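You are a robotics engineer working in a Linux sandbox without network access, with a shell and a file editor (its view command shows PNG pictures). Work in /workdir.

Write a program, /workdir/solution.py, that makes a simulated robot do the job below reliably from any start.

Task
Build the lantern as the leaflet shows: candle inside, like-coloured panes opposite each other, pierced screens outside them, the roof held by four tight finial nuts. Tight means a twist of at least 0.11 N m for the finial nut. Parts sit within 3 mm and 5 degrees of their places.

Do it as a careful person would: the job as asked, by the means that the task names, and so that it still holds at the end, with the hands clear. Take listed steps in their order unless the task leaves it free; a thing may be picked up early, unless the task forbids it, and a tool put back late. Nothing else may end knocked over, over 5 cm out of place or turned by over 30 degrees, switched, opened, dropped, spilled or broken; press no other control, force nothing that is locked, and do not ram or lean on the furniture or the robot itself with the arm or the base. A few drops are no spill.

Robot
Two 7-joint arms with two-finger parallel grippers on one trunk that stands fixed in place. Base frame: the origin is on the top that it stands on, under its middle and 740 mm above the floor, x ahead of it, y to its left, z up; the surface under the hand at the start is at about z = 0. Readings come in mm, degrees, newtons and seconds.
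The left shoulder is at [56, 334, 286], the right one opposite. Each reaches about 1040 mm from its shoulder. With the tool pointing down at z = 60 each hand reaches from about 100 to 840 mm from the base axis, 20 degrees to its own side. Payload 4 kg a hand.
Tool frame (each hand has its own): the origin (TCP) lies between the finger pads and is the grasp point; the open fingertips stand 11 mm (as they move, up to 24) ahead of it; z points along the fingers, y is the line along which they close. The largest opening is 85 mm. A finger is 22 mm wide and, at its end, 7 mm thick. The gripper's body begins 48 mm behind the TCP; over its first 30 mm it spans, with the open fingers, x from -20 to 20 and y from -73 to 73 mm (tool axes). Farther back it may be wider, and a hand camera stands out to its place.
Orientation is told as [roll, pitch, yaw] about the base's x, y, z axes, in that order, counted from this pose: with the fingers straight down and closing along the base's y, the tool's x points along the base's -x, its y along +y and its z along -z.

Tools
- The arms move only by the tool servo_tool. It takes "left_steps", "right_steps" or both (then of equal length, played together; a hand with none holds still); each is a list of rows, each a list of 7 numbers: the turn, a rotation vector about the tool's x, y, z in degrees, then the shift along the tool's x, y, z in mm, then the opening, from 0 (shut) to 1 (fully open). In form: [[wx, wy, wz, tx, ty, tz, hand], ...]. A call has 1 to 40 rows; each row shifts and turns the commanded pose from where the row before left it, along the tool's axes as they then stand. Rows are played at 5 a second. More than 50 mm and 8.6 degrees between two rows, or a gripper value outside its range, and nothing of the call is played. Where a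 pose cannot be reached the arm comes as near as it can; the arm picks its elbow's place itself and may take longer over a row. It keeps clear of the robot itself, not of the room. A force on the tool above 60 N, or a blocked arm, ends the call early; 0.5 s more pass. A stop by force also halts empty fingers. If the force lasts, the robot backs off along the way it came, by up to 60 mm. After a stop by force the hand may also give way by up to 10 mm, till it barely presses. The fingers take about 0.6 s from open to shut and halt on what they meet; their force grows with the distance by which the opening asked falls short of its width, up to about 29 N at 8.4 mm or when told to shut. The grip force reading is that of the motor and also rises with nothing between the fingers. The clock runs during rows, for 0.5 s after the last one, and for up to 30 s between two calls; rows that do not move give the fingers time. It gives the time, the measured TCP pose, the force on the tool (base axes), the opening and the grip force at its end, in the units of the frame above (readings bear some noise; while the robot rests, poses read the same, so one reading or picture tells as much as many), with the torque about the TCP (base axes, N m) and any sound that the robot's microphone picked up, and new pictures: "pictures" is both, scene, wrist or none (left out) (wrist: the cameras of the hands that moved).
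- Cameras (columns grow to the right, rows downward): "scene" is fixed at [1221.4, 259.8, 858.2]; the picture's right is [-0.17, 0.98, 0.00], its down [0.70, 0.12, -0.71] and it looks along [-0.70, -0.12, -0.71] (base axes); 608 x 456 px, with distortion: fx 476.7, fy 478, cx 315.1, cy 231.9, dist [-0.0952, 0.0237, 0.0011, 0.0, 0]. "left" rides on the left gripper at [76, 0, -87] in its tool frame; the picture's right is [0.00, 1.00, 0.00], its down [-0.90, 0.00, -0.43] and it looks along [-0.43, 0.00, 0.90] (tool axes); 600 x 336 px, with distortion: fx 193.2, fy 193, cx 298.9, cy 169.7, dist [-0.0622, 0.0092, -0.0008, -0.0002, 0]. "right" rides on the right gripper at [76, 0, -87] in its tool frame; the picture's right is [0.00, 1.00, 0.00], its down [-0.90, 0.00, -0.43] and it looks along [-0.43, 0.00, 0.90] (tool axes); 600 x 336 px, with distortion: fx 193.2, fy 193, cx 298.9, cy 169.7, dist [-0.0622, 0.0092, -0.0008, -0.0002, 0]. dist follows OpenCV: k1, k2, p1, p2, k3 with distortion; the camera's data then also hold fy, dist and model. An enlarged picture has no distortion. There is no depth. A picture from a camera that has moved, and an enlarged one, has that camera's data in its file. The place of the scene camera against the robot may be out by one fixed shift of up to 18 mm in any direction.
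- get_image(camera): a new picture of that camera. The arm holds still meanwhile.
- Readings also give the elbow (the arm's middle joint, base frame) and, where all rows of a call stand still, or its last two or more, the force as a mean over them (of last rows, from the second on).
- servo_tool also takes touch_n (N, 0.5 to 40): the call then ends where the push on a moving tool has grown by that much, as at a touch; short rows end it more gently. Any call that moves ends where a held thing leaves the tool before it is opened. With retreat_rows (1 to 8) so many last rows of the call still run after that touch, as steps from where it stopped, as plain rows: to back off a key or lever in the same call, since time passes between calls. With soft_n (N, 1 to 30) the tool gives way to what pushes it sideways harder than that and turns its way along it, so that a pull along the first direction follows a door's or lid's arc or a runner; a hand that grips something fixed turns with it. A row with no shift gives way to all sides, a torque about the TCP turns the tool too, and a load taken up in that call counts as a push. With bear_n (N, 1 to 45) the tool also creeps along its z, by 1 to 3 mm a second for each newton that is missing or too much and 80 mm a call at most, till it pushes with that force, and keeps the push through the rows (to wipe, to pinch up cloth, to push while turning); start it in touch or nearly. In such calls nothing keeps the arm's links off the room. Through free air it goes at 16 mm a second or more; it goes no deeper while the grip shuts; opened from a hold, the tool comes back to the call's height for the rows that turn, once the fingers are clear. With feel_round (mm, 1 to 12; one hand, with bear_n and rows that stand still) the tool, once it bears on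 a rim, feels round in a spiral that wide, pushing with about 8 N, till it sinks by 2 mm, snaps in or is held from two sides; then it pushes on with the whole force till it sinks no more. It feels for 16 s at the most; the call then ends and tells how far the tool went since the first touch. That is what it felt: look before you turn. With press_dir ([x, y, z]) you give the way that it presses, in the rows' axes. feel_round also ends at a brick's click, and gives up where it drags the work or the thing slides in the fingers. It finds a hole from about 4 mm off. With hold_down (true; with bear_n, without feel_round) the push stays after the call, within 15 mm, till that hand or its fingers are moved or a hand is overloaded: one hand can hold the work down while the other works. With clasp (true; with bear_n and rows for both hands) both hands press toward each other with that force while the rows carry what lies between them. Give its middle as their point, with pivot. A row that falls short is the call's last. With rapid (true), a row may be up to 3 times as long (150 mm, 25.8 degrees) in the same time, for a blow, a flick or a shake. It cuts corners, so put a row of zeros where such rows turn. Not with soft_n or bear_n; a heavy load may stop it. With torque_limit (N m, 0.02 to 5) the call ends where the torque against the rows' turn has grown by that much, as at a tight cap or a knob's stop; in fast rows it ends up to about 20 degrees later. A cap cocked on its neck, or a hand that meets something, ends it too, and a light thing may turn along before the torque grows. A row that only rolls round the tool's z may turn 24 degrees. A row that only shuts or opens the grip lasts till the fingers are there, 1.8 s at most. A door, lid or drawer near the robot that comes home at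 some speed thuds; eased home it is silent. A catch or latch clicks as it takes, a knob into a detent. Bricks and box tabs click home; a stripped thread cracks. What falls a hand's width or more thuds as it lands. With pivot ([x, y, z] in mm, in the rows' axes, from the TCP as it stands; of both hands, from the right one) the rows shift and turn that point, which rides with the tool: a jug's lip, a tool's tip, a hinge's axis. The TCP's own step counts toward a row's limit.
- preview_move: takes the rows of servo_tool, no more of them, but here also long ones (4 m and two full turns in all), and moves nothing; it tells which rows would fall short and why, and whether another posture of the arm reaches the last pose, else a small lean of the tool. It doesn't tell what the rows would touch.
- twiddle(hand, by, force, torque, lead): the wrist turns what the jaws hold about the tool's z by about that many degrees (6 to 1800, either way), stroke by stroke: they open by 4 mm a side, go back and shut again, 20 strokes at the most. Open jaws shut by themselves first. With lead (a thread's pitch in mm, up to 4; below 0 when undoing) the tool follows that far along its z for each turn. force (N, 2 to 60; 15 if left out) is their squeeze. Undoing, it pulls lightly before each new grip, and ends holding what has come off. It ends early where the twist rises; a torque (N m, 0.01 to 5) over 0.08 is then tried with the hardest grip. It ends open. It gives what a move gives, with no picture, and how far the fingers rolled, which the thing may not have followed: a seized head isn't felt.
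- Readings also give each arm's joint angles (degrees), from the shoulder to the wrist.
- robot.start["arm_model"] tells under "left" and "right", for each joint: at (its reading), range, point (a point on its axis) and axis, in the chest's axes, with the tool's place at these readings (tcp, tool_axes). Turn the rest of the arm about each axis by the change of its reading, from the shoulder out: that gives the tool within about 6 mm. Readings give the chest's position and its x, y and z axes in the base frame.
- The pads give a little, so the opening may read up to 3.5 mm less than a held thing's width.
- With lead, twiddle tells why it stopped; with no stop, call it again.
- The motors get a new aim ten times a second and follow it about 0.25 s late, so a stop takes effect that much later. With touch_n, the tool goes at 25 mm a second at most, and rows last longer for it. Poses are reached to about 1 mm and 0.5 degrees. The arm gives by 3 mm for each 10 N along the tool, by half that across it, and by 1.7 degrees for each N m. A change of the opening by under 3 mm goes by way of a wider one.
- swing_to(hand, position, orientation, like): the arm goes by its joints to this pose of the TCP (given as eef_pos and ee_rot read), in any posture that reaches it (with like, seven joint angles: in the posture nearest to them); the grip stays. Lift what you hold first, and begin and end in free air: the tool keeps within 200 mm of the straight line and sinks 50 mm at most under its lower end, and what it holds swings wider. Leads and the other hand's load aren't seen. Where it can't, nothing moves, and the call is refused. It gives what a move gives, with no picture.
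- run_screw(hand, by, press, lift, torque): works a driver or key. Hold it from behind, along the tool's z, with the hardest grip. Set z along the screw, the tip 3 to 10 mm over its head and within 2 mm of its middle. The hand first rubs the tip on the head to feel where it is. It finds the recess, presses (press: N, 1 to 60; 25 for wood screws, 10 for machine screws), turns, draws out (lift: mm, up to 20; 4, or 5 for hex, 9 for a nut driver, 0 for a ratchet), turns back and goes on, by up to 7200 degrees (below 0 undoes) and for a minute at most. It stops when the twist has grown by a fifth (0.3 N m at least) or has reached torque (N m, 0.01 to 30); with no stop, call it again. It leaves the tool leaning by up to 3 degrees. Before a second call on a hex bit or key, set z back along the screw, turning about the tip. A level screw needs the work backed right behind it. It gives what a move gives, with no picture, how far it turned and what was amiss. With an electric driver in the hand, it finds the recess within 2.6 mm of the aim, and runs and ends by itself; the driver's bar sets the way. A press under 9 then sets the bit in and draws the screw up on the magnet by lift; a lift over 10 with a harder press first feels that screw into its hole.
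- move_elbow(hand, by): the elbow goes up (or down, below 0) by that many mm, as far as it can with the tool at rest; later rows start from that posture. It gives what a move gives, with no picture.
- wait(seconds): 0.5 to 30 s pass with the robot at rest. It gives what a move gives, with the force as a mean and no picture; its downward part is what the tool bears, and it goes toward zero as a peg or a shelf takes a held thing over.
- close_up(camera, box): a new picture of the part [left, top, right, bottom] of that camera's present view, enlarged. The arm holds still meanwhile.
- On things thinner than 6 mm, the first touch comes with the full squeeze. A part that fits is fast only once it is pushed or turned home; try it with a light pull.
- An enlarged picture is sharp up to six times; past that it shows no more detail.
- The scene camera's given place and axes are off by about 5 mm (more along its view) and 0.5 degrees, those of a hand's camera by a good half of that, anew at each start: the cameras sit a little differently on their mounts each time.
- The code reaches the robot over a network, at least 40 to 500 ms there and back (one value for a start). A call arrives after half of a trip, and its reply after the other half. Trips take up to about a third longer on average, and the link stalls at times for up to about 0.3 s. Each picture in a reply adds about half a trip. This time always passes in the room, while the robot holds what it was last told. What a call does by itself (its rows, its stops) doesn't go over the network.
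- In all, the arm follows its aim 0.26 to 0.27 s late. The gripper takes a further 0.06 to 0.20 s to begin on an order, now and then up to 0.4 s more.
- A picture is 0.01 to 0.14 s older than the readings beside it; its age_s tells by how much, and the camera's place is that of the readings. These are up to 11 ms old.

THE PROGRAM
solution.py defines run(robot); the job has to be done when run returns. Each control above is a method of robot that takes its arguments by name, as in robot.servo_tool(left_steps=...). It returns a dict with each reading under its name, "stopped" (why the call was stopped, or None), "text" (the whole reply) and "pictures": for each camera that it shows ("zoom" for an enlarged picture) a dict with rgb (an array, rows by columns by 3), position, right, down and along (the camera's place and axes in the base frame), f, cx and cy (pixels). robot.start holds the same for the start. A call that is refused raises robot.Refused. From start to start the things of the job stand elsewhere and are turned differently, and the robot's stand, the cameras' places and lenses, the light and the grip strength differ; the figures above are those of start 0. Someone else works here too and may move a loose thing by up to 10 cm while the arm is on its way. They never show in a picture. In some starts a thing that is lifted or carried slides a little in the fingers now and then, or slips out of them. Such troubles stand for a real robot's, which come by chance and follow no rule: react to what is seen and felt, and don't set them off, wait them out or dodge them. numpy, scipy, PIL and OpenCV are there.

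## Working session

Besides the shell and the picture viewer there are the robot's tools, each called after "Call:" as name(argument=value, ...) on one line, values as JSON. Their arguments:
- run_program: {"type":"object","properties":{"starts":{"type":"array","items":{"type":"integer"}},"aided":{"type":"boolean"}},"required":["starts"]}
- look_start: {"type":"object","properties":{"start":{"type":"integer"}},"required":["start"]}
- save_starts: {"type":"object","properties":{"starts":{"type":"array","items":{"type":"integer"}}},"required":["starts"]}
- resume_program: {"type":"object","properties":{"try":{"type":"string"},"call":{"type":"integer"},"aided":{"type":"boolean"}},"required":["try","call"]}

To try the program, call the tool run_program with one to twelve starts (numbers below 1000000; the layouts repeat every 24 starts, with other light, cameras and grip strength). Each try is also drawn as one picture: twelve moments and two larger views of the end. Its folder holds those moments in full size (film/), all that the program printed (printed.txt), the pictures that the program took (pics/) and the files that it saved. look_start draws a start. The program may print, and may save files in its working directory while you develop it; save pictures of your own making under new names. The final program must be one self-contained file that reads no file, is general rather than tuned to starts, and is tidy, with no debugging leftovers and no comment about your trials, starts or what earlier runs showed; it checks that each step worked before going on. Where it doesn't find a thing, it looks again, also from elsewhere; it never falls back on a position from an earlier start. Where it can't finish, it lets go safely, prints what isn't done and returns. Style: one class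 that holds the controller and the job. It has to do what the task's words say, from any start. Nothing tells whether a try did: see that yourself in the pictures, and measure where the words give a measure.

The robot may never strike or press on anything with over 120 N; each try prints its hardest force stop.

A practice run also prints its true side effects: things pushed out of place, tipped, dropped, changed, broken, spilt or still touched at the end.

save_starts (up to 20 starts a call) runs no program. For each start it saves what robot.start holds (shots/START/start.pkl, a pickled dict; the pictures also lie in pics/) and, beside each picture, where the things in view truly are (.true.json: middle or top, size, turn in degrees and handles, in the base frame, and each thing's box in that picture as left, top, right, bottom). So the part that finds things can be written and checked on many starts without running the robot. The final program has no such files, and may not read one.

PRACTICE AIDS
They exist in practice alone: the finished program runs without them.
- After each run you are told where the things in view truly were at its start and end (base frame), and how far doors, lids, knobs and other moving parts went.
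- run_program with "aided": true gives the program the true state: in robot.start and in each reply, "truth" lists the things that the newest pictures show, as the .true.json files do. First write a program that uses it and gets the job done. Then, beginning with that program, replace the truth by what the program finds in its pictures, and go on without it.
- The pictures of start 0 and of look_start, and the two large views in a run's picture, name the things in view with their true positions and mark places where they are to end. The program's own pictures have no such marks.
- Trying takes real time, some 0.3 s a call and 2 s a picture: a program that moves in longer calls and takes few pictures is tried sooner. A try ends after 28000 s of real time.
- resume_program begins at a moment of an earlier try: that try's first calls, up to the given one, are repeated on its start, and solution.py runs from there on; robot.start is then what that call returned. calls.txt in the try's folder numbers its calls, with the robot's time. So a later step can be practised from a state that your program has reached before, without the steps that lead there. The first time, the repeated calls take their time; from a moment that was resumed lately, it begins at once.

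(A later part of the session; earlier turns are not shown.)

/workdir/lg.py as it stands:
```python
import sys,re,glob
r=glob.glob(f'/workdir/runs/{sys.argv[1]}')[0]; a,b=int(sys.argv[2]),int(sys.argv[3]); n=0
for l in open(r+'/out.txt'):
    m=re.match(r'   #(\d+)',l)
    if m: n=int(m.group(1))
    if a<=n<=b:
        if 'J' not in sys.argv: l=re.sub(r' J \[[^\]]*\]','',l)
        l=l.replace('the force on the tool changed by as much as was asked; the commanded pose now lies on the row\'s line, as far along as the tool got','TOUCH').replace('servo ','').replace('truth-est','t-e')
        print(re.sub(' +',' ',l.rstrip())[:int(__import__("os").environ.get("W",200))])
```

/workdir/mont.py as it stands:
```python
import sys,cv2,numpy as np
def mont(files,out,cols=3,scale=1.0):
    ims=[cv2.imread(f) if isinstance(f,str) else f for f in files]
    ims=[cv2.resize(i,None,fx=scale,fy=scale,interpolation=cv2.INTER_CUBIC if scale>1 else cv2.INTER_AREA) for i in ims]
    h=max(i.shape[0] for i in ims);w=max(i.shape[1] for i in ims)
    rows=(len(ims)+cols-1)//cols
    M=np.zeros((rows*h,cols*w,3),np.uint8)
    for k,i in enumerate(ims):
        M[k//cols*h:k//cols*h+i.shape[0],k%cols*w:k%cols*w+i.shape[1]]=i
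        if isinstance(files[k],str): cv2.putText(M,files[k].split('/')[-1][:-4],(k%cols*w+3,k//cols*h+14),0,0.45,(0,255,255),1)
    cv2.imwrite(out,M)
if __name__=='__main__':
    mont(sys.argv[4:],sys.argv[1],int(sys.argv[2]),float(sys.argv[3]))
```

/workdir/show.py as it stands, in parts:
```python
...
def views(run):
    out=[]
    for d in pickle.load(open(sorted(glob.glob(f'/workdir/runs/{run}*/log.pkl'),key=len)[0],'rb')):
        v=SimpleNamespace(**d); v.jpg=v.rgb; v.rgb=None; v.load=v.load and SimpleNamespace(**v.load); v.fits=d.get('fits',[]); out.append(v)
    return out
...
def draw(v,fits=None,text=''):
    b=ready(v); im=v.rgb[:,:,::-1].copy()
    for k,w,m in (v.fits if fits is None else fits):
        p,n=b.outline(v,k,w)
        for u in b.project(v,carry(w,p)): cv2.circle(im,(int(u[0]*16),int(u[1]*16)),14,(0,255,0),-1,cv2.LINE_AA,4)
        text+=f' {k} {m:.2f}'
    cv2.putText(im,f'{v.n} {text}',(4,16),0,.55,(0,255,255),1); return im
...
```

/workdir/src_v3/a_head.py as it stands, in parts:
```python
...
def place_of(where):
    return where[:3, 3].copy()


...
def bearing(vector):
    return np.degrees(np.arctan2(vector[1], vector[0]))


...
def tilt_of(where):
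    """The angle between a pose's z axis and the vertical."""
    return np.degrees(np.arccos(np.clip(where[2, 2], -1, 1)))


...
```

```bash
cd /workdir && W=230 python3 lg.py 023_start35 330 425 J | grep -v "match\|HELD"
```

```text
 #331 1036s l [662.5, 209.2, 297.4] [0.3, -0.1, 168.6] o 85.1 F [-0.1, 0.3, 0.2] J [10 46 -3 39 2 95 0]
 inspect left nut True [732.1 80.7 19.5] y97.2 t126.0
 nut t-e [ 0.4 -0.6 -0.7] yaw 0.8 tilt 126 126.0
 choose nut None 0.0s
STEP restage [] # 332 cpu 53
 choose nut None 2.6s
 choose nut ('take tw-62 lean10 hold', '[13.9 0. -2.4] y0.0 t44.0', 'put [525.3 190.3 18.9] y60.0 t88.0 tw-135 lean48') 2.7s
 #333 1047s l [730.1, 84.9, 91.0] [-0.1, 10.2, 96.9] o 35.9 F [0.4, -0.7, -0.3] J [ 12 66 -16 36 5 74 64]
 confirm nut True [0.1 0.1 0. ]
 nut t-e [ 0.3 -0.8 -0.7] yaw 0.9 tilt 126 126.0
 #335 1048s l [730.9, 83.7, 83.4] [-0.1, 10.1, 96.9] o 35.9 F [0.2, -0.3, 0.4] J [ 12 67 -15 36 5 73 64]
 #336 1052s l [732.1, 73.7, 33.0] [-0.1, 10.1, 97.3] o 35.9 F [-0.1, -0.4, 0.0] J [ 13 71 -15 37 5 68 64]
 #337 1053s l [732.2, 73.9, 32.7] [-0.1, 10.1, 97.3] o 20.8 F [0.4, -0.3, 0.0] J [ 13 71 -15 37 5 68 64]
 confirm nut True [ 1.7 -1. 0. ]
 nut t-e [-1.5 0.4 -0.7] yaw 3.1 tilt 126 126.0
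 #339 1055s l [732.7, 74.1, 53.2] [-0.1, 10.1, 97.3] o 20.8 F [0.4, -0.1, -1.0] J [ 13 70 -15 36 5 71 63]
 regard nut slid 1.3
 AFTER nut t-e [-1.7 0.4 1.2] yaw 3.1 tilt 126 126.1
 #341 1060s l [529.1, 189.2, 76.1] [4.1, 48.1, 62.9] o 20.8 F [-0.2, -0.1, -0.7] J [-21 66 -34 72 -10 75 122]
 regard nut slid 4.4
 AFTER nut t-e [ 2.1 0.4 -1.5] yaw 7.3 tilt 88 88.0
 #343 1062s l [529.0, 190.9, 71.0] [4.1, 48.1, 62.9] o 20.8 F [0.1, -0.3, -0.3] J [-21 66 -34 72 -10 75 122]
 #344 1063s l [527.0, 192.2, 50.0] [4.1, 48.1, 62.9] o 20.8 F [0.2, -0.4, 0.7] J [-21 68 -33 72 -9 73 123]
 #345 1067s l [527.7, 192.4, 32.9] [4.1, 48.1, 62.9] o 20.8 F [0.6, 0.4, 0.9] J [-21 70 -33 72 -9 72 124]
 lower -3.2
 #346 1068s l [527.7, 192.4, 32.9] [4.1, 48.1, 62.9] o 35.2 F [0.1, -0.5, 0.0] J [-21 70 -33 72 -9 72 124]
 #347 1070s l [552.2, 230.7, 71.8] [4.1, 48.1, 62.8] o 35.2 F [1.4, -0.4, 0.2] J [-23 68 -33 64 -8 82 123]
 #348 1075s l [380.8, 126.6, 299.1] [0.0, 0.3, 147.8] o 85.2 F [0.4, 0.0, 0.4] J [24 11 -9 96 2 73 -2]
 #350 1078s l [438.7, 300.7, 296.5] [0.0, 0.0, 175.5] o 85.2 F [0.9, -0.1, 0.4] J [ 7 11 4 96 -1 73 1]
 inspect left nut True [525.3 189.7 18.8] y-121.9 t88.0
 nut t-e [ 0.6 0.1 -0.3] yaw 0.9 tilt 89 88.0
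 choose nut None 0.0s
STEP restage [] # 351 cpu 61
 choose nut None 4.0s
 choose nut ('take tw101 lean0 hold', '[-15. 0. 12.5] y180.0 t92.0', 'put [537. 240.8 18.9] y100.0 t88.0 tw-46 lean0') 1.3s
 #352 1088s l [519.6, 179.3, 95.2] [0.1, 0.0, -121.8] o 34.8 F [0.7, -0.1, 0.5] J [ 24 37 9 96 -8 47 -70]
 confirm nut True [0.3 0.4 0. ]
 nut t-e [ 0.5 -0.4 -0.3] yaw 1.6 tilt 89 88.0
 #354 1090s l [519.1, 180.5, 86.5] [0.1, 0.0, -122.5] o 34.8 F [-0.9, 0.5, -0.4] J [ 24 38 9 97 -8 46 -69]
 #355 1094s l [518.9, 179.7, 33.8] [0.1, 0.0, -122.5] o 34.8 F [0.2, 0.3, 0.6] J [ 23 43 8 99 -9 38 -68]
 #356 1095s l [518.9, 179.7, 33.9] [0.1, 0.0, -122.5] o 21.2 F [0.2, -1.1, 0.4] J [ 23 43 8 99 -9 38 -68]
 confirm nut True [-0.5 0.5 0. ]
 nut t-e [-0.6 -0.5 -0.3] yaw -2.2 tilt 90 88.0
 #358 1096s l [519.3, 179.4, 54.8] [0.1, 0.0, -122.6] o 21.2 F [-0.3, 0.8, -1.1] J [ 23 41 8 98 -8 41 -68]
 regard nut slid 0.1
 AFTER nut t-e [-0.2 0.2 0.3] yaw -2.1 tilt 90 88.0
 #360 1104s l [535.6, 253.4, 79.1] [-0.1, 0.2, 100.3] o 21.2 F [-2.0, 0.1, 0.6] J [ 0 40 -14 97 12 45 60]
 regard nut slid 0.0
 AFTER nut t-e [-0.2 0.2 0.6] yaw 4.1 tilt 90 88.2
 #362 1106s l [535.2, 253.8, 68.9] [-0.1, 0.2, 99.9] o 21.2 F [0.0, 0.3, -0.6] J [ 0 41 -14 98 13 43 60]
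 #363 1107s l [534.8, 253.7, 48.5] [-0.1, 0.2, 99.9] o 21.2 F [1.1, 0.1, 0.1] J [ 0 43 -13 98 14 40 60]
 #364 1111s l [535.0, 253.8, 33.8] [-0.1, 0.2, 99.9] o 21.2 F [-1.0, 0.0, 0.7] J [ 1 44 -13 99 14 38 59] stopped in row 14 (left hand): TOUCH
 lower -0.1
 #365 1112s l [535.0, 253.8, 33.8] [-0.1, 0.2, 99.9] o 34.8 F [0.2, -0.2, -0.1] J [ 1 44 -13 99 14 38 59]
 #366 1114s l [535.9, 254.0, 94.7] [-0.1, 0.2, 99.9] o 34.8 F [-0.2, -0.3, 0.0] J [ -1 38 -15 96 12 47 61]
 #367 1117s l [407.3, 184.0, 299.4] [0.0, 0.1, 156.7] o 85.1 F [0.3, 0.1, -0.3] J [ 14 11 -11 96 2 73 -2]
 #369 1120s l [434.9, 364.2, 296.5] [0.1, 0.1, -174.9] o 85.1 F [0.4, 0.7, 0.1] J [-3 10 3 97 -1 73 1]
 inspect left nut True [536.9 241.3 18.8] y100.7 t88.0
 nut t-e [ 0.9 1. -0.3] yaw 0.3 tilt 89 88.0
 choose nut None 0.0s
STEP restage [] # 370 cpu 70
 choose nut None 3.9s
 choose nut ('take tw-45 lean0 hold', '[-15. 0. 12.5] y180.0 t92.0', 'put [537. 240.8 18.9] y100.0 t88.0 tw-46 lean0') 1.0s
 #371 1131s l [534.1, 253.8, 91.8] [0.0, 0.2, 100.5] o 35.6 F [-0.1, 0.8, 0.0] J [ 0 38 -14 97 11 46 61]
 confirm nut True [ 0.1 -0. 0. ]
 nut t-e [ 0.7 1. -0.3] yaw 0.7 tilt 89 88.0
 #373 1132s l [535.2, 254.8, 84.8] [0.0, 0.2, 100.5] o 35.6 F [0.1, -0.5, -0.5] J [ 0 39 -13 97 12 46 61]
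 #374 1135s l [535.0, 254.4, 34.3] [0.0, 0.2, 100.5] o 35.6 F [-0.2, 0.0, 0.1] J [ 1 44 -12 99 13 38 59]
 #375 1137s l [535.0, 254.4, 34.4] [0.0, 0.2, 100.2] o 21.0 F [0.2, 1.4, 0.1] J [ 1 44 -12 99 13 38 60]
 confirm nut True [0.2 0.1 0. ]
 nut t-e [ 0.4 -0.2 -0.3] yaw 1.3 tilt 89 88.0
 #377 1138s l [534.4, 254.1, 54.1] [0.0, 0.2, 100.2] o 21.0 F [0.0, -0.4, -0.4] J [ 1 42 -13 98 13 41 60]
 regard nut slid 0.2
 AFTER nut t-e [-0.1 0.1 1.2] yaw 1.3 tilt 90 88.0
 #379 1140s l [534.0, 254.3, 79.1] [0.0, 0.2, 100.2] o 21.0 F [-0.6, 0.2, 0.1] J [ 0 40 -14 97 12 44 60]
 regard nut slid 0.1
 AFTER nut t-e [-0. 0.7 1.2] yaw 1.3 tilt 89 88.0
 #381 1142s l [534.2, 254.1, 69.2] [0.0, 0.2, 100.2] o 21.0 F [0.1, -0.2, 0.2] J [ 0 40 -13 98 12 43 60]
 #382 1143s l [533.6, 254.2, 48.2] [0.0, 0.2, 100.2] o 21.0 F [0.7, -0.7, 0.6] J [ 1 43 -13 98 13 40 60]
 #383 1146s l [535.4, 253.2, 34.3] [0.0, 0.2, 99.7] o 21.0 F [-0.3, -0.4, 0.5] J [ 1 44 -12 98 14 39 60] stopped in row 13 (left hand): TOUCH
 lower 0.0
 #384 1148s l [535.4, 253.3, 34.2] [0.0, 0.2, 99.7] o 35.1 F [-0.8, -0.3, 0.4] J [ 1 44 -12 98 14 39 60]
 #385 1150s l [535.6, 253.2, 95.2] [0.0, 0.2, 99.7] o 35.1 F [0.7, 0.5, 0.4] J [ 0 38 -14 96 12 47 61]
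 #386 1154s l [407.4, 183.3, 298.4] [0.1, 0.1, 156.8] o 85.3 F [-0.7, -0.4, 0.8] J [ 14 11 -10 96 2 73 -2]
 #388 1156s l [437.2, 364.7, 297.6] [0.2, -0.1, -175.1] o 85.3 F [-1.0, -0.1, -0.4] J [-3 11 3 96 -1 73 1]
 inspect left nut True [537.8 240.3 18.8] y100.9 t88.0
 nut t-e [ 0. -0. -0.3] yaw 0.1 tilt 89 88.0
 choose nut None 0.0s
STEP restage [] # 389 cpu 77
 choose nut ('take tw107 lean16 hold', '[17.6 0. 17.7] y180.0 t108.0', 'put [517.8 177.3 9.6] y60.0 t10.0 tw-139 lean62') 3.1s
 #390 1165s l [532.1, 271.8, 94.7] [0.1, -15.9, -79.5] o 35.4 F [0.4, 0.5, 0.1] J [ 4 36 10 102 -32 45 -72]
 confirm nut True [0. 0. 0.]
 nut t-e [-0.1 -0. -0.3] yaw 0.4 tilt 89 88.0
 #392 1166s l [533.3, 269.4, 86.7] [0.1, -15.9, -79.5] o 35.4 F [-1.3, 0.7, 0.1] J [ 4 37 10 103 -32 44 -72]
 #393 1170s l [535.9, 257.0, 36.5] [0.1, -15.9, -79.5] o 35.4 F [-0.3, 0.7, -0.4] J [ 3 43 7 104 -36 37 -69]
 #394 1171s l [536.1, 257.0, 36.8] [0.1, -15.9, -79.5] o 21.2 F [0.2, 0.0, 0.7] J [ 3 43 7 104 -36 37 -69]
 confirm nut True [2.7 1.3 0. ]
 nut t-e [-0.4 -0.9 -0.3] yaw -5.0 tilt 89 88.0
 #396 1173s l [536.1, 255.9, 56.9] [0.1, -15.9, -79.5] o 21.2 F [0.6, 0.2, -0.7] J [ 4 40 8 103 -35 40 -71]
 regard nut slid 1.1
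 AFTER nut t-e [-0.3 -0.5 1.6] yaw -5.0 tilt 89 88.0
 #398 1182s l [524.9, 188.1, 240.7] [-20.4, 60.4, 36.4] o 21.2 F [0.8, 0.3, -0.1] J [-28 61 -45 65 -18 93 127]
 #399 1184s l [521.0, 188.1, 72.2] [-0.3, 62.2, 59.4] o 21.2 F [0.0, -0.2, -1.0] J [-26 74 -37 68 -15 82 128]
 regard nut slid 1.2
 AFTER nut t-e [-0.9 0.2 2.5] yaw -1.0 tilt 11 9.9
 #401 1185s l [523.9, 188.3, 62.4] [-0.3, 62.1, 59.4] o 21.2 F [-0.3, 0.5, -0.6] J [-25 75 -36 66 -14 82 129]
 #402 1187s l [525.4, 188.6, 42.4] [-0.3, 62.1, 59.4] o 21.2 F [-0.5, -0.1, -1.2] J [-25 78 -36 65 -14 81 130]
 #403 1190s l [524.1, 187.7, 28.8] [-0.4, 62.2, 59.3] o 21.2 F [0.3, -1.0, 0.8] J [-25 79 -36 65 -13 80 130] stopped in row 13 (left hand): TOUCH
 lower 1.2
 #404 1192s l [524.1, 187.7, 28.8] [-0.4, 62.2, 59.3] o 35.4 F [-0.8, -0.3, 0.3] J [-25 79 -36 65 -13 80 130]
 #405 1194s l [550.7, 232.7, 57.4] [-0.4, 62.2, 59.3] o 35.4 F [0.5, -0.6, -0.7] J [-26 79 -36 56 -12 90 129]
 #406 1199s l [380.0, 125.2, 299.8] [0.0, 0.3, 147.0] o 85.1 F [-0.3, -1.3, 0.4] J [25 11 -9 96 2 73 -1]
 #408 1202s l [438.3, 298.0, 298.6] [0.2, -0.1, 175.0] o 85.1 F [-0.8, -0.6, -0.2] J [ 8 11 4 96 -1 73 2]
 inspect left nut False [517.8 177.3 9.6] y60.0 t10.0
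 nut t-e [-43.5 -19.1 -13.4] yaw -3.0 tilt 127 10.0
STEP sweep ['left'] # 409 cpu 84
 #410 1206s l [511.5, 198.7, 384.6] [0.1, -0.3, 163.8] o 85.1 F [-0.8, -0.2, 0.0] J [16 22 -1 65 0 94 0]
 #412 1207s l [448.4, 265.8, 386.5] [0.1, -0.2, 170.6] o 85.1 F [-0.1, 0.0, 0.2] J [10 11 2 80 0 90 1]
 #414 1209s l [382.6, 198.9, 383.8] [0.0, 0.2, 157.8] o 85.1 F [0.3, -0.1, 0.5] J [18 5 -5 88 0 88 0]
 #416 1211s l [447.2, 132.1, 382.9] [0.1, -0.1, 152.9] o 85.1 F [1.2, -0.6, -1.1] J [22 17 -7 72 2 91 -2]
 #418 1213s l [374.8, 86.7, 297.1] [0.0, 0.0, 142.2] o 85.1 F [0.7, -0.7, -0.6] J [ 28 14 -12 93 3 74 -3]
 #420 1216s l [354.3, 274.8, 297.1] [0.0, 0.1, 169.3] o 85.1 F [-0.1, -0.2, -0.2] J [ 11 0 0 108 0 71 0]
 inspect left nut True [464.3 165.2 19.5] y130.6 t126.0
 nut t-e [0.8 0.1 0.3] yaw 1.4 tilt 127 126.0
 choose nut None 0.0s
STEP restage [] # 421 cpu 87
 choose nut None 2.1s
 choose nut None 2.0s
nut 3: the nut can't be taken where it is
 #422 1224s l [439.0, 399.9, 377.8] [0.0, 0.1, 179.9] o 85.1 F [-0.3, -0.4, 0.0] J [-2 10 11 83 -2 88 13]
 #423 1225s r [340.0, -370.4, 376.0] [0.2, -0.2, -179.8] o 0.0 F [-0.1, 0.1, -0.5] J [ 2 -4 9 98 1 86 7]
STEP set_nut [] # 423 cpu 92
 #424 1228s l [332.6, 119.3, 298.6] [0.0, 0.1, 141.9] o 85.1 F [-0.5, 0.5, -0.3] J [ 26 7 -13 101 2 72 -1]
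```

```bash
cd /workdir && W=260 python3 lg.py 023_start25 380 540 J | grep -v "match\|HELD\|confirm\|t-e" | head -150
```

```text
 #381 1179s l [390.1, 266.1, 382.2] [-0.1, 0.0, 169.3] o 85.2 F [0.4, -0.7, -0.1] J [ 2 3 -10 89 1 87 -1]
 #383 1181s l [456.3, 198.3, 382.1] [-0.1, -0.1, 162.0] o 85.2 F [0.0, -0.3, 0.0] J [ 9 15 -13 76 4 90 -4]
 #385 1183s l [447.3, 172.3, 297.8] [0.0, -0.3, 158.1] o 85.2 F [-0.3, -0.5, -0.1] J [ 11 17 -15 89 4 75 -4]
 #387 1186s l [378.4, 348.1, 295.7] [-0.1, -0.2, -176.2] o 85.2 F [0.1, 0.1, 0.4] J [ -6 3 -3 106 0 72 -1]
 inspect left nut False [524. 260. 8.] y105.0 t0.0
STEP sweep ['left'] # 388 cpu 69
 #389 1190s l [362.1, 372.2, 382.0] [-0.1, -0.2, -172.2] o 85.2 F [-0.7, 0.3, 0.3] J [-8 -1 0 94 0 87 0]
 #391 1192s l [518.3, 394.9, 383.8] [-0.1, -0.2, -172.2] o 85.2 F [0.4, 0.8, -0.3] J [-8 21 1 67 0 93 0]
 #393 1195s l [663.9, 415.1, 378.9] [0.0, 3.2, -172.1] o 85.2 F [0.4, -0.2, 0.5] J [ -8 44 2 27 -1 106 1]
 #395 1198s l [638.9, 139.7, 377.7] [-0.3, 3.5, 161.9] o 85.2 F [0.1, 0.3, -0.9] J [ 18 44 -3 28 2 105 -1]
 #397 1201s l [500.2, -93.9, 378.0] [-0.2, 3.6, 136.2] o 85.2 F [0.0, -0.8, -0.8] J [ 42 44 -7 27 5 105 -2]
 #399 1204s l [393.8, 6.5, 382.5] [0.0, -0.1, 136.0] o 85.2 F [0.0, -0.3, -0.2] J [38 22 -9 66 3 93 -3]
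 #401 1206s l [503.5, 185.9, 381.2] [0.2, -0.1, 162.0] o 85.2 F [0.2, -0.1, -0.4] J [18 21 1 66 0 92 0]
 #403 1209s l [350.0, 237.1, 381.8] [0.2, 0.0, 162.0] o 85.2 F [0.0, -0.1, 0.1] J [17 -1 0 94 0 87 1]
 #405 1211s l [280.1, 117.9, 383.6] [-0.3, -0.2, 136.3] o 85.2 F [-0.4, 0.2, -0.1] J [ 30 -1 -14 93 0 88 0]
 #407 1214s l [367.9, 214.2, 298.3] [0.1, 0.0, 159.7] o 85.2 F [-0.3, -0.1, 0.2] J [ 18 4 -3 104 0 72 0]
 #409 1216s l [484.1, 368.1, 298.5] [0.0, -0.1, -174.9] o 85.2 F [0.5, 0.3, -0.2] J [ 2 17 10 88 -3 75 3]
 inspect left nut True [526.2 269.2 18.8] y-84.2 t88.0
 choose nut None 0.0s
STEP restage [] # 410 cpu 74
 choose nut ('take tw-23 lean40 hold', '[14.9 0. 25.4] y180.0 t132.0', 'put [527. 255.3 7. ] y40.0 t0.0 tw-144 lean48') 3.6s
 #411 1226s l [530.9, 206.9, 80.1] [-0.1, -40.0, 95.7] o 34.9 F [0.2, -0.3, 0.4] J [30 56 -5 75 34 80 34]
 #413 1228s l [530.6, 211.6, 74.1] [-0.2, -40.0, 94.8] o 34.9 F [-0.3, -0.3, 0.2] J [30 56 -5 76 35 79 34]
 #414 1231s l [528.6, 244.7, 34.3] [-0.2, -40.0, 94.8] o 34.9 F [-0.1, 1.2, 0.1] J [28 58 -4 81 37 72 32]
 #415 1233s l [528.7, 244.5, 34.4] [-0.2, -40.0, 94.8] o 21.7 F [-0.4, 0.3, 0.6] J [28 58 -4 81 37 72 32]
 #417 1235s l [528.3, 244.9, 53.7] [-0.2, -40.0, 94.8] o 21.7 F [-0.2, -0.1, -0.1] J [28 56 -4 81 37 73 34]
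 regard nut slid 0.7
 #419 1240s l [539.5, 262.5, 285.7] [9.8, 37.8, 49.3] o 21.7 F [0.4, 0.2, 0.1] J [-16 56 -41 42 4 117 117] left hand out of reach, approached as far as the arm can: row 21 (row 21: joint 6 at its end (1 is at the shoulder); short by 2.0 mm and 4.0 degrees)
nut 3: the left arm could not get to [539. 265. 75.]
 #420 1242s r [339.8, -370.5, 375.7] [-0.2, 0.0, 179.9] o 0.0 F [0.5, -0.4, 0.0] J [ 4 -5 11 98 1 86 7]
 #421 1247s l [528.7, 246.1, 79.9] [0.3, -40.0, 105.6] o 21.7 F [-0.5, -0.2, -0.1] J [ 22 57 -11 73 36 85 29]
 regard nut slid 1.0
 #423 1249s l [528.8, 245.7, 69.1] [0.3, -40.1, 105.6] o 21.7 F [0.1, 0.7, -0.2] J [ 22 58 -11 73 36 84 29]
 #424 1251s l [529.7, 242.5, 47.8] [0.3, -40.0, 106.2] o 21.7 F [0.0, -0.2, -0.1] J [ 22 61 -11 72 36 83 28]
 #425 1254s l [529.2, 244.3, 34.5] [0.3, -40.0, 106.2] o 21.7 F [-0.1, 1.2, 0.1] J [ 22 62 -10 73 36 81 27] stopped in row 12 (left hand): TOUCH
 lower 0.4
 #426 1256s l [529.2, 244.3, 34.5] [0.3, -40.0, 106.2] o 35.3 F [-0.3, -0.4, 0.6] J [ 22 62 -10 73 36 81 27]
 #427 1258s l [540.6, 207.2, 80.4] [0.3, -40.0, 106.1] o 35.3 F [-0.2, 0.2, 0.6] J [ 25 61 -11 65 34 90 30]
 #428 1262s l [441.4, 400.7, 376.6] [-0.2, 0.0, 180.0] o 35.3 F [0.0, -0.2, -0.1] J [-9 10 2 82 0 88 11]
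STEP set_nut [] # 428 cpu 79
 #429 1265s l [400.5, 179.9, 298.5] [0.3, -0.3, 156.3] o 85.4 F [0.5, -0.1, 0.0] J [ 12 11 -13 97 2 73 -2]
 #431 1268s l [430.6, 361.1, 298.7] [0.3, -0.4, -175.3] o 85.4 F [-0.1, 0.5, -0.2] J [-5 10 1 97 0 73 1]
 inspect left nut False [523.1 266.6 18.8] y106.2 t88.0
STEP sweep ['left'] # 432 cpu 81
 #433 1272s l [525.0, 264.2, 384.2] [-0.1, 0.0, 172.3] o 85.4 F [0.1, -0.1, -0.2] J [ 5 22 -4 65 2 93 -2]
 #435 1274s l [457.4, 332.4, 385.0] [0.0, -0.1, -179.8] o 85.4 F [0.1, -0.8, -0.3] J [-2 12 -1 79 0 89 0]
 #437 1276s l [390.4, 265.4, 383.5] [0.1, -0.2, 168.9] o 85.4 F [-0.6, 0.7, -0.1] J [ 4 4 -7 89 0 88 0]
 #439 1278s l [458.4, 196.5, 382.6] [0.1, -0.3, 161.3] o 85.4 F [0.7, 0.0, 0.4] J [ 11 15 -10 75 3 90 -2]
 #441 1281s l [451.7, 172.4, 296.8] [-0.1, -0.1, 158.0] o 85.4 F [0.3, -0.1, -0.2] J [ 13 17 -12 88 4 75 -3]
 #443 1283s l [383.5, 348.7, 300.0] [0.1, 0.0, -176.5] o 85.4 F [-0.9, 0.4, 0.2] J [ -4 3 0 104 0 72 0]
 inspect left nut False [528. 260. 8.] y105.0 t0.0
STEP sweep ['left'] # 444 cpu 84
 #445 1287s l [360.5, 372.5, 384.0] [0.1, 0.1, -172.2] o 85.4 F [-0.4, 0.1, 0.4] J [-6 -2 2 94 0 88 0]
 #447 1290s l [520.9, 396.1, 381.9] [0.0, -0.2, -172.2] o 85.4 F [0.5, -0.6, -0.3] J [-6 21 3 66 -1 93 2]
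 #449 1292s l [664.4, 415.3, 377.3] [0.2, 3.3, -172.0] o 85.4 F [0.0, -0.3, 0.1] J [ -7 44 4 27 -3 105 1]
 #451 1295s l [639.8, 143.3, 377.9] [0.1, 3.4, 162.1] o 85.4 F [-0.4, -0.4, 0.0] J [ 18 44 0 28 0 105 0]
 #453 1299s l [499.1, -93.8, 379.0] [0.0, 3.3, 136.3] o 85.4 F [0.3, 0.2, 0.2] J [ 43 45 -5 26 4 106 -1]
 #455 1301s l [395.4, 8.8, 382.2] [0.1, 0.1, 135.8] o 85.4 F [0.1, -0.2, 0.3] J [39 21 -7 67 2 92 -1]
 #457 1304s l [503.3, 186.1, 383.2] [0.1, -0.2, 161.9] o 85.4 F [0.0, 0.3, -0.1] J [20 21 3 66 -1 93 1]
 #459 1306s l [349.5, 234.8, 381.9] [0.1, -0.1, 161.8] o 85.4 F [0.4, 0.3, 0.8] J [19 -1 1 94 0 87 0]
 #461 1309s l [278.5, 119.8, 382.2] [-0.1, 0.2, 136.0] o 85.4 F [1.3, -0.3, 0.4] J [ 31 -1 -12 94 0 87 1]
 #463 1311s l [362.1, 217.5, 297.2] [0.2, -0.1, 159.5] o 85.4 F [0.5, -1.1, 1.5] J [ 19 3 -1 105 0 72 0]
 #465 1314s l [480.6, 367.3, 297.4] [-0.1, 0.0, -175.1] o 85.4 F [-0.3, 0.0, 0.1] J [ 4 16 12 89 -3 75 4]
 inspect left nut False [528. 260. 8.] y105.0 t0.0
 #467 1319s l [248.8, 502.7, 297.1] [0.2, 0.0, -137.4] o 85.4 F [-0.3, -0.4, 0.0] J [-14 -7 26 115 3 72 -4]
 #469 1322s l [164.5, 668.9, 297.2] [-0.1, 0.2, -107.3] o 85.4 F [-0.1, 0.3, 0.5] J [-33 8 46 102 -6 72 8]
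 inspect left nut False [280. 668. 8.] y105.0 t0.0
STEP sweep ['left'] # 470 cpu 92
 #471 1327s l [348.7, 425.9, 384.5] [-0.1, 0.0, -162.0] o 85.4 F [-0.3, -0.8, 0.0] J [-2 -2 16 94 1 88 0]
 #473 1329s l [503.3, 474.4, 385.1] [-0.2, -0.1, -162.0] o 85.4 F [0.2, 0.3, 0.3] J [-7 21 18 66 -6 94 6]
 #475 1332s l [639.0, 520.3, 378.6] [0.1, 3.3, -162.2] o 85.4 F [-0.3, -0.3, 0.3] J [-14 44 17 28 -13 106 4]
 #477 1335s l [663.9, 244.7, 376.0] [-0.1, 3.5, 172.2] o 85.4 F [-0.9, -0.2, 0.0] J [ 12 44 14 29 -10 105 3]
 #479 1338s l [565.1, -10.3, 378.4] [0.1, 3.4, 146.0] o 85.4 F [-0.5, 0.7, 0.6] J [ 36 44 8 28 -6 105 2]
 #481 1340s l [444.4, 69.9, 382.1] [-0.1, 0.2, 145.8] o 85.4 F [-0.3, -0.6, 0.2] J [40 21 10 67 -3 92 3]
 #483 1343s l [519.0, 266.0, 381.4] [0.0, 0.1, 172.0] o 85.4 F [-0.5, 0.2, -0.3] J [20 21 19 68 -7 92 6]
 #485 1345s l [361.3, 285.1, 384.1] [0.0, 0.1, 172.0] o 85.4 F [0.6, -0.8, -0.4] J [24 -2 16 94 0 88 -1]
 #487 1348s l [313.0, 160.8, 383.5] [0.0, 0.1, 146.0] o 85.4 F [0.1, 0.7, -0.8] J [36 -2 2 94 0 87 0]
 #489 1351s l [499.3, 177.1, 298.9] [0.0, 0.0, 160.8] o 85.4 F [-0.7, 0.0, -0.2] J [27 22 12 81 -5 78 4]
 #491 1353s l [348.1, 319.9, 297.3] [0.2, 0.2, 177.7] o 85.4 F [-0.1, -0.2, 0.9] J [ 20 -2 18 110 0 71 0]
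 inspect left nut False [528. 260. 8.] y105.0 t0.0
 #493 1362s l [1065.7, 469.6, 275.3] [-77.3, 15.8, 101.4] o 85.4 F [0.0, 0.1, -0.1] J [-8 74 -1 27 7 1 68]
 #495 1367s l [793.3, 548.9, 276.4] [0.2, 20.3, -163.3] o 85.4 F [0.0, 0.9, -0.5] J [-12 55 22 28 -20 78 5]
 inspect left nut False [948. 548. 8.] y105.0 t0.0
nut 3: the nut was not found
 #497 1372s l [438.9, 400.5, 377.0] [0.0, 0.2, -179.8] o 85.4 F [1.1, 0.1, 0.3] J [ 6 10 20 84 -3 87 14]
 #498 1373s r [340.6, -369.2, 375.7] [-0.2, -0.1, 179.9] o 0.0 F [-0.2, -0.7, -1.2] J [ 4 -4 11 98 1 86 7]
STEP set_nut [] # 498 cpu 99
 #499 1376s l [401.6, 178.8, 297.0] [0.1, -0.1, 156.4] o 85.4 F [-0.4, 0.2, 0.3] J [26 10 3 97 -1 73 1]
 #501 1379s l [431.3, 359.7, 297.5] [-0.1, -0.2, -175.2] o 85.4 F [0.3, -0.5, -0.3] J [ 9 10 16 98 -3 73 3]
 inspect left nut True [520. 267.6 18.8] y-68.3 t88.0
 choose nut None 0.0s
STEP restage [] # 502 cpu 101
 choose nut ('take tw-20 lean40 hold', '[14.9 0. 25.4] y180.0 t132.0', 'put [527. 255.3 7. ] y40.0 t0.0 tw-144 lean48') 4.1s
 #503 1389s l [545.1, 209.0, 79.5] [0.0, -40.1, 112.0] o 35.7 F [-0.3, 0.2, -0.5] J [30 62 4 60 22 90 34]
 #505 1390s l [543.7, 212.2, 74.3] [-0.1, -40.1, 112.5] o 35.7 F [-0.3, 0.1, 0.7] J [30 62 4 61 22 89 34]
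 #506 1394s l [528.8, 242.0, 34.2] [-0.1, -40.1, 112.5] o 35.7 F [0.4, -0.8, -0.7] J [28 62 4 69 22 81 32]
 #507 1396s l [528.8, 241.9, 34.5] [-0.1, -40.1, 112.0] o 21.0 F [-0.3, -1.0, 0.4] J [28 62 4 69 23 80 32]
 #509 1398s l [529.4, 241.4, 54.0] [-0.1, -40.0, 112.0] o 21.0 F [0.1, -0.6, -0.1] J [28 61 4 69 23 82 33]
 regard nut slid 0.2
 #511 1402s l [533.1, 254.1, 283.4] [29.2, 0.0, 81.4] o 21.0 F [0.3, 0.7, -0.3] J [ 7 49 -5 43 2 117 88] left hand out of reach, approached as far as the arm can: row 15 (row 15: joint 6 at its end (1 is at the shoulder); short by 1.0 mm and 3.0 degrees)
nut 3: the left arm could not get to [538. 265. 77.]
 #512 1404s r [339.7, -370.5, 376.8] [-0.2, 0.0, 179.9] o 0.0 F [-0.3, -0.1, 1.1] J [ 4 -5 11 98 1 87 7]
 #513 1405s l [534.2, 253.5, 288.0] [28.7, -0.2, 81.3] o 21.0 F [0.2, -0.9, -0.2] J [ 8 49 -4 42 3 118 88] left hand out of reach, approached as far as the arm can: row 1 (row 1: joint 6 at its end (1 is at the shoulder); short by 5.0 mm and 1.0 degrees)
the left arm could not get to [528. 242. 80.]
STEP set_nut [] # 513 cpu 106
 #514 1409s l [396.2, 180.5, 295.0] [0.2, 0.6, 155.9] o 85.0 F [0.3, 0.3, 0.5] J [28 9 6 99 -1 72 2] heard: thud, thud
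 #516 1412s l [425.8, 360.2, 299.2] [-0.1, 0.4, -175.4] o 85.0 F [0.1, -0.7, 0.2] J [11 9 18 99 -3 72 4]
 inspect left nut False [518.1 264.4 18.8] y114.7 t88.0
STEP sweep ['left'] # 517 cpu 108
 #518 1415s l [518.7, 264.3, 383.4] [-0.1, 0.2, 171.6] o 85.0 F [0.1, 0.6, -0.6] J [16 21 13 67 -4 92 4]
 #520 1418s l [453.3, 332.3, 384.3] [-0.2, 0.2, -179.9] o 85.0 F [-0.8, -0.6, 0.2] J [12 11 16 81 -3 89 3]
 #522 1420s l [387.1, 262.4, 383.3] [-0.1, 0.2, 168.4] o 85.0 F [-0.6, 0.1, -0.5] J [20 2 9 90 0 87 0]
 #524 1422s l [453.7, 195.3, 382.4] [-0.1, 0.3, 161.0] o 85.0 F [0.0, -0.9, -0.6] J [23 14 6 77 -1 89 2]
 #526 1424s l [494.2, 253.4, 297.2] [-0.1, 0.0, 169.9] o 85.0 F [-0.4, 0.2, 0.4] J [19 19 12 86 -4 76 4]
 #528 1427s l [392.5, 416.4, 297.6] [0.1, -0.1, -165.6] o 85.0 F [-0.3, -0.2, -0.4] J [ 5 6 22 102 -2 72 3]
 inspect left nut True [558. 367.8 10.8] y-102.9 t88.0
 choose nut None 0.0s
STEP restage [] # 529 cpu 111
 choose nut ('take tw-28 lean40 hold', '[14.9 0. 25.4] y180.0 t132.0', 'put [527. 255.3 7. ] y40.0 t0.0 tw-144 lean48') 3.9s
 #530 1438s l [543.8, 305.6, 72.3] [-0.2, -40.2, 77.1] o 35.8 F [-0.5, -0.4, -0.3] J [28 48 3 98 46 56 42]
 #532 1440s l [544.3, 311.7, 66.5] [-0.2, -40.2, 75.9] o 35.8 F [0.2, -0.2, 0.1] J [28 48 4 99 48 53 42]
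 #533 1443s l [552.6, 339.3, 32.4] [-0.2, -40.2, 75.9] o 35.8 F [-0.6, 1.2, 0.7] J [ 26 52 6 100 51 48 40] stopped in row 14 (left hand): TOUCH
 #534 1444s l [551.6, 338.4, 33.2] [-0.2, -40.2, 75.9] o 35.8 F [0.2, 0.4, -0.3] J [ 26 52 6 100 51 48 40]
 #535 1446s l [551.6, 338.4, 33.3] [-0.2, -40.2, 75.9] o 35.8 F [-0.2, -1.0, 0.1] J [ 26 52 6 100 51 48 40]
 #536 1448s l [542.3, 307.0, 72.8] [-0.3, -39.7, 75.5] o 35.8 F [-0.2, 0.1, -0.6] J [ 28 47 3 100 48 54 42]
nut 3: the fingers missed the nut
 #537 1450s r [339.8, -370.3, 376.6] [-0.2, 0.0, 179.9] o 0.0 F [-0.3, -1.1, -0.4] J [ 4 -5 11 98 1 87 7]
 #538 1453s l [554.9, 344.6, 72.3] [0.4, -40.0, 75.5] o 35.8 F [0.0, 0.0, -0.3] J [ 24 47 4 100 50 52 45]
 regard nut slid 0.0
 #540 1455s l [553.3, 344.4, 61.7] [0.4, -40.0, 75.6] o 35.8 F [-0.8, 0.1, 0.4] J [ 24 48 4 100 50 51 44]
```

View /workdir/runs/023_start35/film.png

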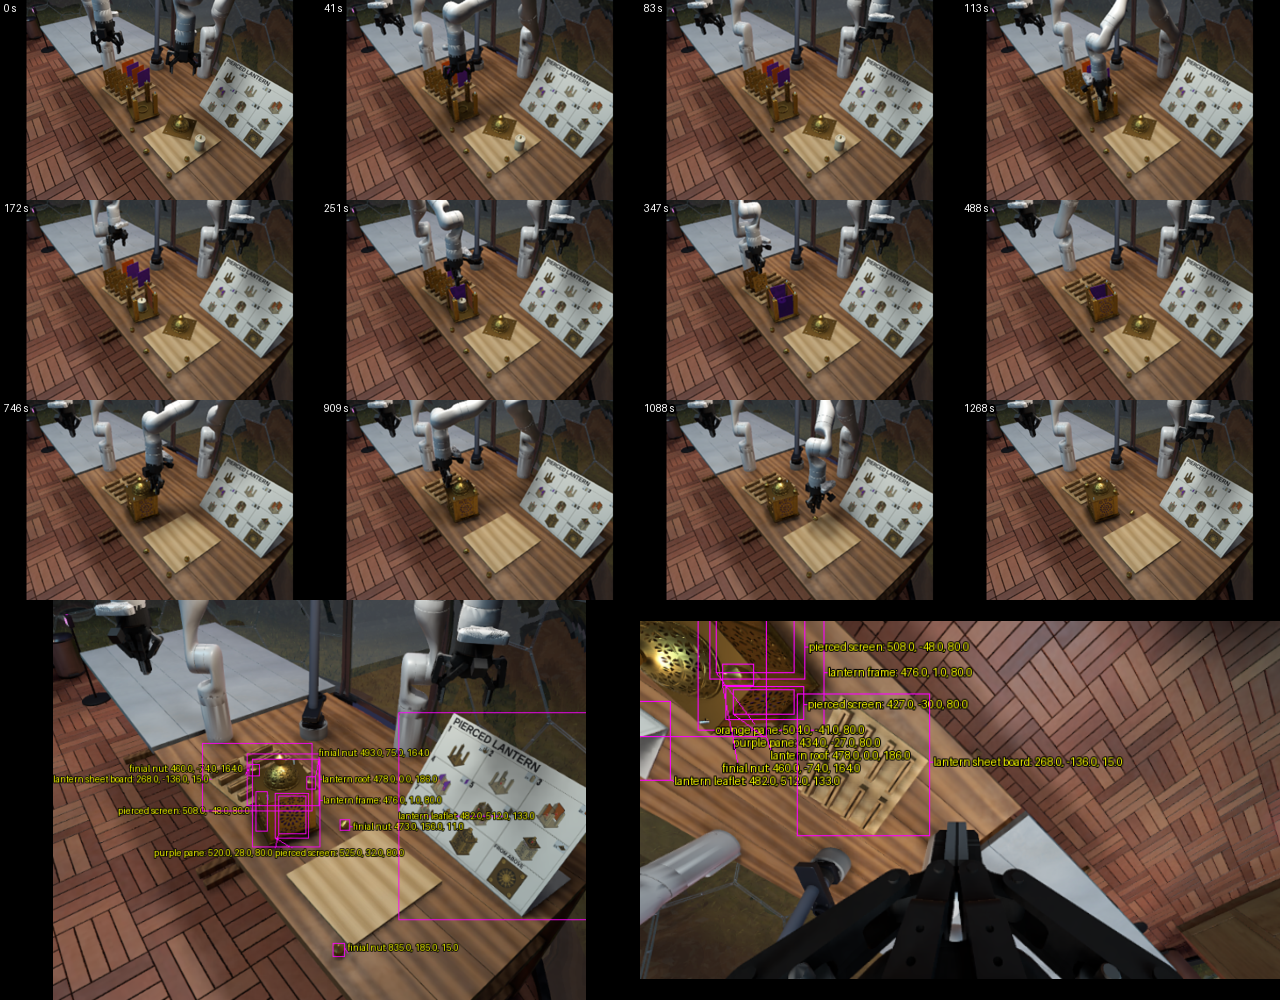

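```bash
cd /workdir && W=260 python3 lg.py 023_start25 345 388 J | grep -v "HELD" | head -90; grep -h -o '"name": "[^"]*roof board[^}]*' shots/*/pics/*scene.true.json | cut -c1-140 | head -24
```

```text
 #345 1105s l [771.2, 110.1, 47.8] [-0.1, 12.1, 144.3] o 21.0 F [0.0, -0.3, -1.4] J [ 12 67 -11 42 7 60 18]
 match #346 nut 0.40 [764.8 114.7 29.7] y142.9 t88.1
 regard nut slid 0.5
 AFTER nut t-e [-0.1 -0. 0.2] yaw -5.9 tilt 126 88.1
 #347 1110s l [526.7, 261.1, 81.0] [-0.1, 12.4, 100.5] o 21.0 F [0.6, 0.1, -0.1] J [-16 40 -25 102 6 38 72]
 match #348 nut 0.38 [525.3 268.7 64.1] y99.3 t87.8
 regard nut slid 1.3
 AFTER nut t-e [-0.4 0. 1.7] yaw -6.3 tilt 126 87.8
 #349 1112s l [526.0, 261.0, 69.4] [-0.1, 12.4, 100.0] o 21.0 F [-0.1, -0.3, 0.1] J [-16 41 -24 103 6 36 72]
 #350 1114s l [525.1, 261.9, 48.4] [-0.1, 12.3, 100.0] o 21.0 F [0.7, 0.0, -0.7] J [-15 43 -24 104 7 33 72]
 #351 1117s l [524.9, 262.1, 36.1] [-0.1, 12.3, 100.0] o 21.0 F [-0.3, -0.5, 0.6] J [-15 44 -23 104 8 31 72] stopped in row 11 (left hand): TOUCH
 lower 1.5
 #352 1118s l [524.9, 262.1, 36.1] [-0.1, 12.3, 100.0] o 35.4 F [0.2, -0.6, 0.3] J [-15 44 -23 104 8 31 72]
 #353 1121s l [522.8, 274.5, 94.3] [-0.1, 12.4, 100.0] o 35.4 F [0.0, -0.2, -0.3] J [-19 38 -26 102 6 40 74]
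 #354 1124s l [401.2, 183.2, 297.9] [0.2, -0.1, 156.8] o 85.2 F [1.0, 0.7, -0.3] J [ 8 11 -18 97 3 73 -4]
 #356 1127s l [428.2, 363.8, 297.8] [0.0, -0.2, -174.9] o 85.2 F [-0.2, 0.0, -0.3] J [-9 10 -4 98 1 73 0]
 match #355 nut 0.35 [524.1 267.3 27.5] y98.7 t126.0
 match #357 nut 0.88 [524.1 267.3 27.5] y98.7 t126.0
 inspect left nut True [524.1 267.3 27.5] y98.7 t126.0
 nut t-e [ 0.1 -0.3 -0.7] yaw -6.7 tilt 126 126.0
 choose nut None 0.0s
STEP restage [] # 357 cpu 58
 choose nut None 3.1s
 choose nut ('take tw-26 lean26 hold', '[16.7 0. 9. ] y0.0 t80.0', 'put [524.4 270.1 17.8] y100.0 t88.0 tw-66 lean12') 2.0s
 #358 1139s l [528.4, 222.7, 88.5] [0.0, -26.1, 99.0] o 34.6 F [-0.3, -0.5, 0.4] J [ 16 49 -17 83 35 71 33]
 match #359 nut 0.81 [523.1 267.4 27.5] y-78.8 t126.0
 confirm nut True [-1.5 -0.2 0. ]
 nut t-e [ 0.7 -0.3 -0.7] yaw 4.4 tilt 126 126.0
 #360 1140s l [530.2, 227.7, 82.8] [-0.1, -26.1, 102.7] o 34.6 F [1.2, 0.1, 0.1] J [ 16 50 -16 82 34 72 32]
 #361 1144s l [525.7, 249.7, 35.8] [0.0, -26.1, 102.6] o 34.6 F [0.4, -0.6, 0.0] J [ 15 53 -15 86 36 65 30]
 #362 1146s l [525.7, 249.6, 35.9] [-0.1, -26.1, 102.6] o 21.3 F [0.8, 0.2, 1.0] J [ 15 53 -15 86 36 65 30]
 match #363 nut 0.69 [521.3 267.5 27.5] y-76.8 t126.0
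 confirm nut True [-1.4 0.3 0. ]
 nut t-e [ 0.9 -0.7 -0.7] yaw 3.8 tilt 126 126.0
 #364 1148s l [526.0, 250.6, 56.1] [0.0, -26.1, 102.6] o 21.3 F [0.1, -0.7, -0.8] J [ 14 51 -15 86 35 67 31]
 match #365 nut 0.61 [522. 268.6 47.3] y-76.7 t126.0
 regard nut slid 0.4
 AFTER nut t-e [ 0.9 -0.2 0. ] yaw 3.7 tilt 126 126.0
 #366 1153s l [524.9, 259.6, 80.9] [-0.4, 12.1, 100.1] o 21.3 F [0.1, -0.7, -0.9] J [-16 39 -25 103 6 37 71]
 match #367 nut 0.64 [523.4 268.5 63.6] y99.3 t87.8
 regard nut slid 1.0
 AFTER nut t-e [0.7 0.2 0.3] yaw 6.7 tilt 88 87.8
 #368 1155s l [525.9, 260.4, 70.8] [-0.4, 12.1, 100.1] o 21.3 F [0.2, 0.3, -0.2] J [-16 41 -24 103 7 36 71]
 #369 1157s l [525.5, 261.5, 48.2] [-0.4, 12.1, 100.1] o 21.3 F [0.3, -1.2, 0.3] J [-15 43 -24 104 8 33 71]
 #370 1160s l [526.1, 260.7, 36.2] [-0.4, 12.1, 100.1] o 21.3 F [-1.0, 0.2, 1.1] J [-15 44 -23 104 8 31 71] stopped in row 12 (left hand): TOUCH
 lower 1.1
 #371 1162s l [526.2, 260.7, 36.1] [-0.4, 12.1, 100.1] o 35.1 F [-0.3, 0.3, -0.1] J [-15 44 -23 104 8 31 71]
 #372 1164s l [523.7, 273.0, 95.3] [-0.4, 12.1, 100.1] o 35.1 F [0.4, 0.1, 1.1] J [-18 38 -26 103 6 40 73]
 #373 1168s l [401.6, 183.0, 297.4] [0.1, -0.2, 156.8] o 85.2 F [0.1, 0.6, 0.7] J [ 10 11 -16 97 3 73 -3]
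 #375 1170s l [430.8, 362.7, 298.3] [0.0, -0.1, -175.0] o 85.2 F [0.1, 1.0, -0.1] J [-7 10 -2 97 0 73 0]
 match #374 nut 0.85 [523.4 269.3 18.8] y-79.0 t88.0
 match #376 nut 0.13 [523.4 269.3 18.8] y-79.0 t88.0
 inspect left nut False [524.4 270.1 17.8] y100.0 t88.0
 nut t-e [ 1. -1.3 0.7] yaw 7.0 tilt 88 88.0
STEP sweep ['left'] # 376 cpu 66
 #377 1174s l [522.4, 267.2, 382.9] [0.0, 0.1, 172.3] o 85.2 F [0.0, 0.6, 0.4] J [ 3 22 -7 66 3 93 -2]
 #379 1177s l [457.3, 335.5, 381.3] [-0.1, 0.1, -179.2] o 85.2 F [0.0, 0.1, 1.3] J [-4 12 -4 80 1 88 -1]
 #381 1179s l [390.1, 266.1, 382.2] [-0.1, 0.0, 169.3] o 85.2 F [0.4, -0.7, -0.1] J [ 2 3 -10 89 1 87 -1]
 #383 1181s l [456.3, 198.3, 382.1] [-0.1, -0.1, 162.0] o 85.2 F [0.0, -0.3, 0.0] J [ 9 15 -13 76 4 90 -4]
 #385 1183s l [447.3, 172.3, 297.8] [0.0, -0.3, 158.1] o 85.2 F [-0.3, -0.5, -0.1] J [ 11 17 -15 89 4 75 -4]
 #387 1186s l [378.4, 348.1, 295.7] [-0.1, -0.2, -176.2] o 85.2 F [0.1, 0.1, 0.4] J [ -6 3 -3 106 0 72 -1]
 match #386 nut 0.80 [523.3 269.1 18.8] y-78.1 t88.0
 match #388 nut 0.24 [523.3 269.1 18.8] y-78.1 t88.0
 inspect left nut False [524. 260. 8.] y105.0 t0.0
 nut t-e [ 4. -6. -4.] yaw 2.0 tilt 88 0.0
STEP sweep ['left'] # 388 cpu 69
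"name": "lantern roof board", "centre": [640.0, 223.0, 4.0], "size": [240.0, 280.0, 8.0], "yaw": 45.0, "tilt": 0, "foot_top_z": [0.0, 8.0], 
"name": "lantern roof board", "centre": [621.0, 239.0, 4.0], "size": [240.0, 280.0, 8.0], "yaw": 45.0, "tilt": 0, "foot_top_z": [0.0, 8.0], 
"name": "lantern roof board", "centre": [569.0, 294.0, 4.0], "size": [240.0, 280.0, 8.0], "yaw": 45.0, "tilt": 0, "foot_top_z": [0.0, 8.0], 
```

```bash
cd /workdir && python3 - <<'EOF'
import sys; sys.argv=['x']
from show import *
V=views('023_start25'); W=[v for v in V if 'inspect' in v.by and 370<v.n<503]
for v in W:
    t=[t for t in v.truth if 'nut' in t['name'] and t['centre'][2]<50 and t['centre'][0]<600]
    print(v.n,[(x['centre'],x['yaw'],x['tilt']) for x in t],[(place_of(w).round(1),round(bearing(w[:,0])),round(tilt_of(w)),round(m,2)) for k,w,m in v.fits])
mont([draw(v) for v in W[:16]],'/workdir/pics/m.png',4,.6)
EOF
```

```text
374 [([528.0, 254.0, 19.0], 2.0, 88)] [(array([523.4, 269.3,  18.8]), -79, 88, np.float64(0.85))]
376 [([528.0, 254.0, 19.0], 2.0, 88)] [(array([523.4, 269.3,  18.8]), -79, 88, np.float64(0.13))]
386 [([528.0, 254.0, 19.0], 2.0, 88)] [(array([523.3, 269.1,  18.8]), -78, 88, np.float64(0.8))]
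388 [([528.0, 254.0, 19.0], 2.0, 88)] [(array([523.3, 269.1,  18.8]), -78, 88, np.float64(0.24))]
408 [([528.0, 254.0, 19.0], 2.0, 88)] [(array([526.2, 269.2,  18.8]), -84, 88, np.float64(0.34))]
410 [([528.0, 254.0, 19.0], 2.0, 88)] [(array([526.2, 269.2,  18.8]), -84, 88, np.float64(0.82))]
430 [([526.0, 253.0, 19.0], 14.0, 88)] [(array([519.6, 267.5,  18.8]), -68, 88, np.float64(0.87))]
432 [([526.0, 253.0, 19.0], 14.0, 88)] [(array([519.6, 267.5,  18.8]), -68, 88, np.float64(0.23))]
442 [([526.0, 253.0, 19.0], 14.0, 88)] [(array([521.7, 267.9,  18.8]), -69, 88, np.float64(0.25))]
444 [([526.0, 253.0, 19.0], 14.0, 88)] [(array([521.7, 267.9,  18.8]), -69, 88, np.float64(0.8))]
464 [([526.0, 253.0, 19.0], 14.0, 88)] [(array([522. , 267.1,  18.8]), -68, 88, np.float64(0.16))]
466 [([526.0, 253.0, 19.0], 14.0, 88)] [(array([522. , 267.1,  18.8]), -68, 88, np.float64(0.83))]
468 [([526.0, 253.0, 19.0], 14.0, 88)] [(array([278.5, 657. ,  19.5]), 60, 126, np.float64(0.02))]
470 [([526.0, 253.0, 19.0], 14.0, 88)] [(array([278.5, 657. ,  19.5]), 60, 126, np.float64(0.21))]
490 [([526.0, 253.0, 19.0], 14.0, 88)] [(array([519. , 267.1,  18.8]), -64, 88, np.float64(0.82))]
492 [([526.0, 253.0, 19.0], 14.0, 88)] [(array([519. , 267.1,  18.8]), -64, 88, np.float64(0.27))]
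494 [([526.0, 253.0, 19.0], 14.0, 88)] [(array([932.7, 538.9,  18.8]), 43, 88, np.float64(0.0))]
496 [([526.0, 253.0, 19.0], 14.0, 88)] [(array([932.7, 538.9,  18.8]), 43, 88, np.float64(0.22))]
500 [([526.0, 253.0, 19.0], 14.0, 88)] [(array([520. , 267.6,  18.8]), -68, 88, np.float64(0.85))]
502 [([526.0, 253.0, 19.0], 14.0, 88)] [(array([520. , 267.6,  18.8]), -68, 88, np.float64(0.52))]
```

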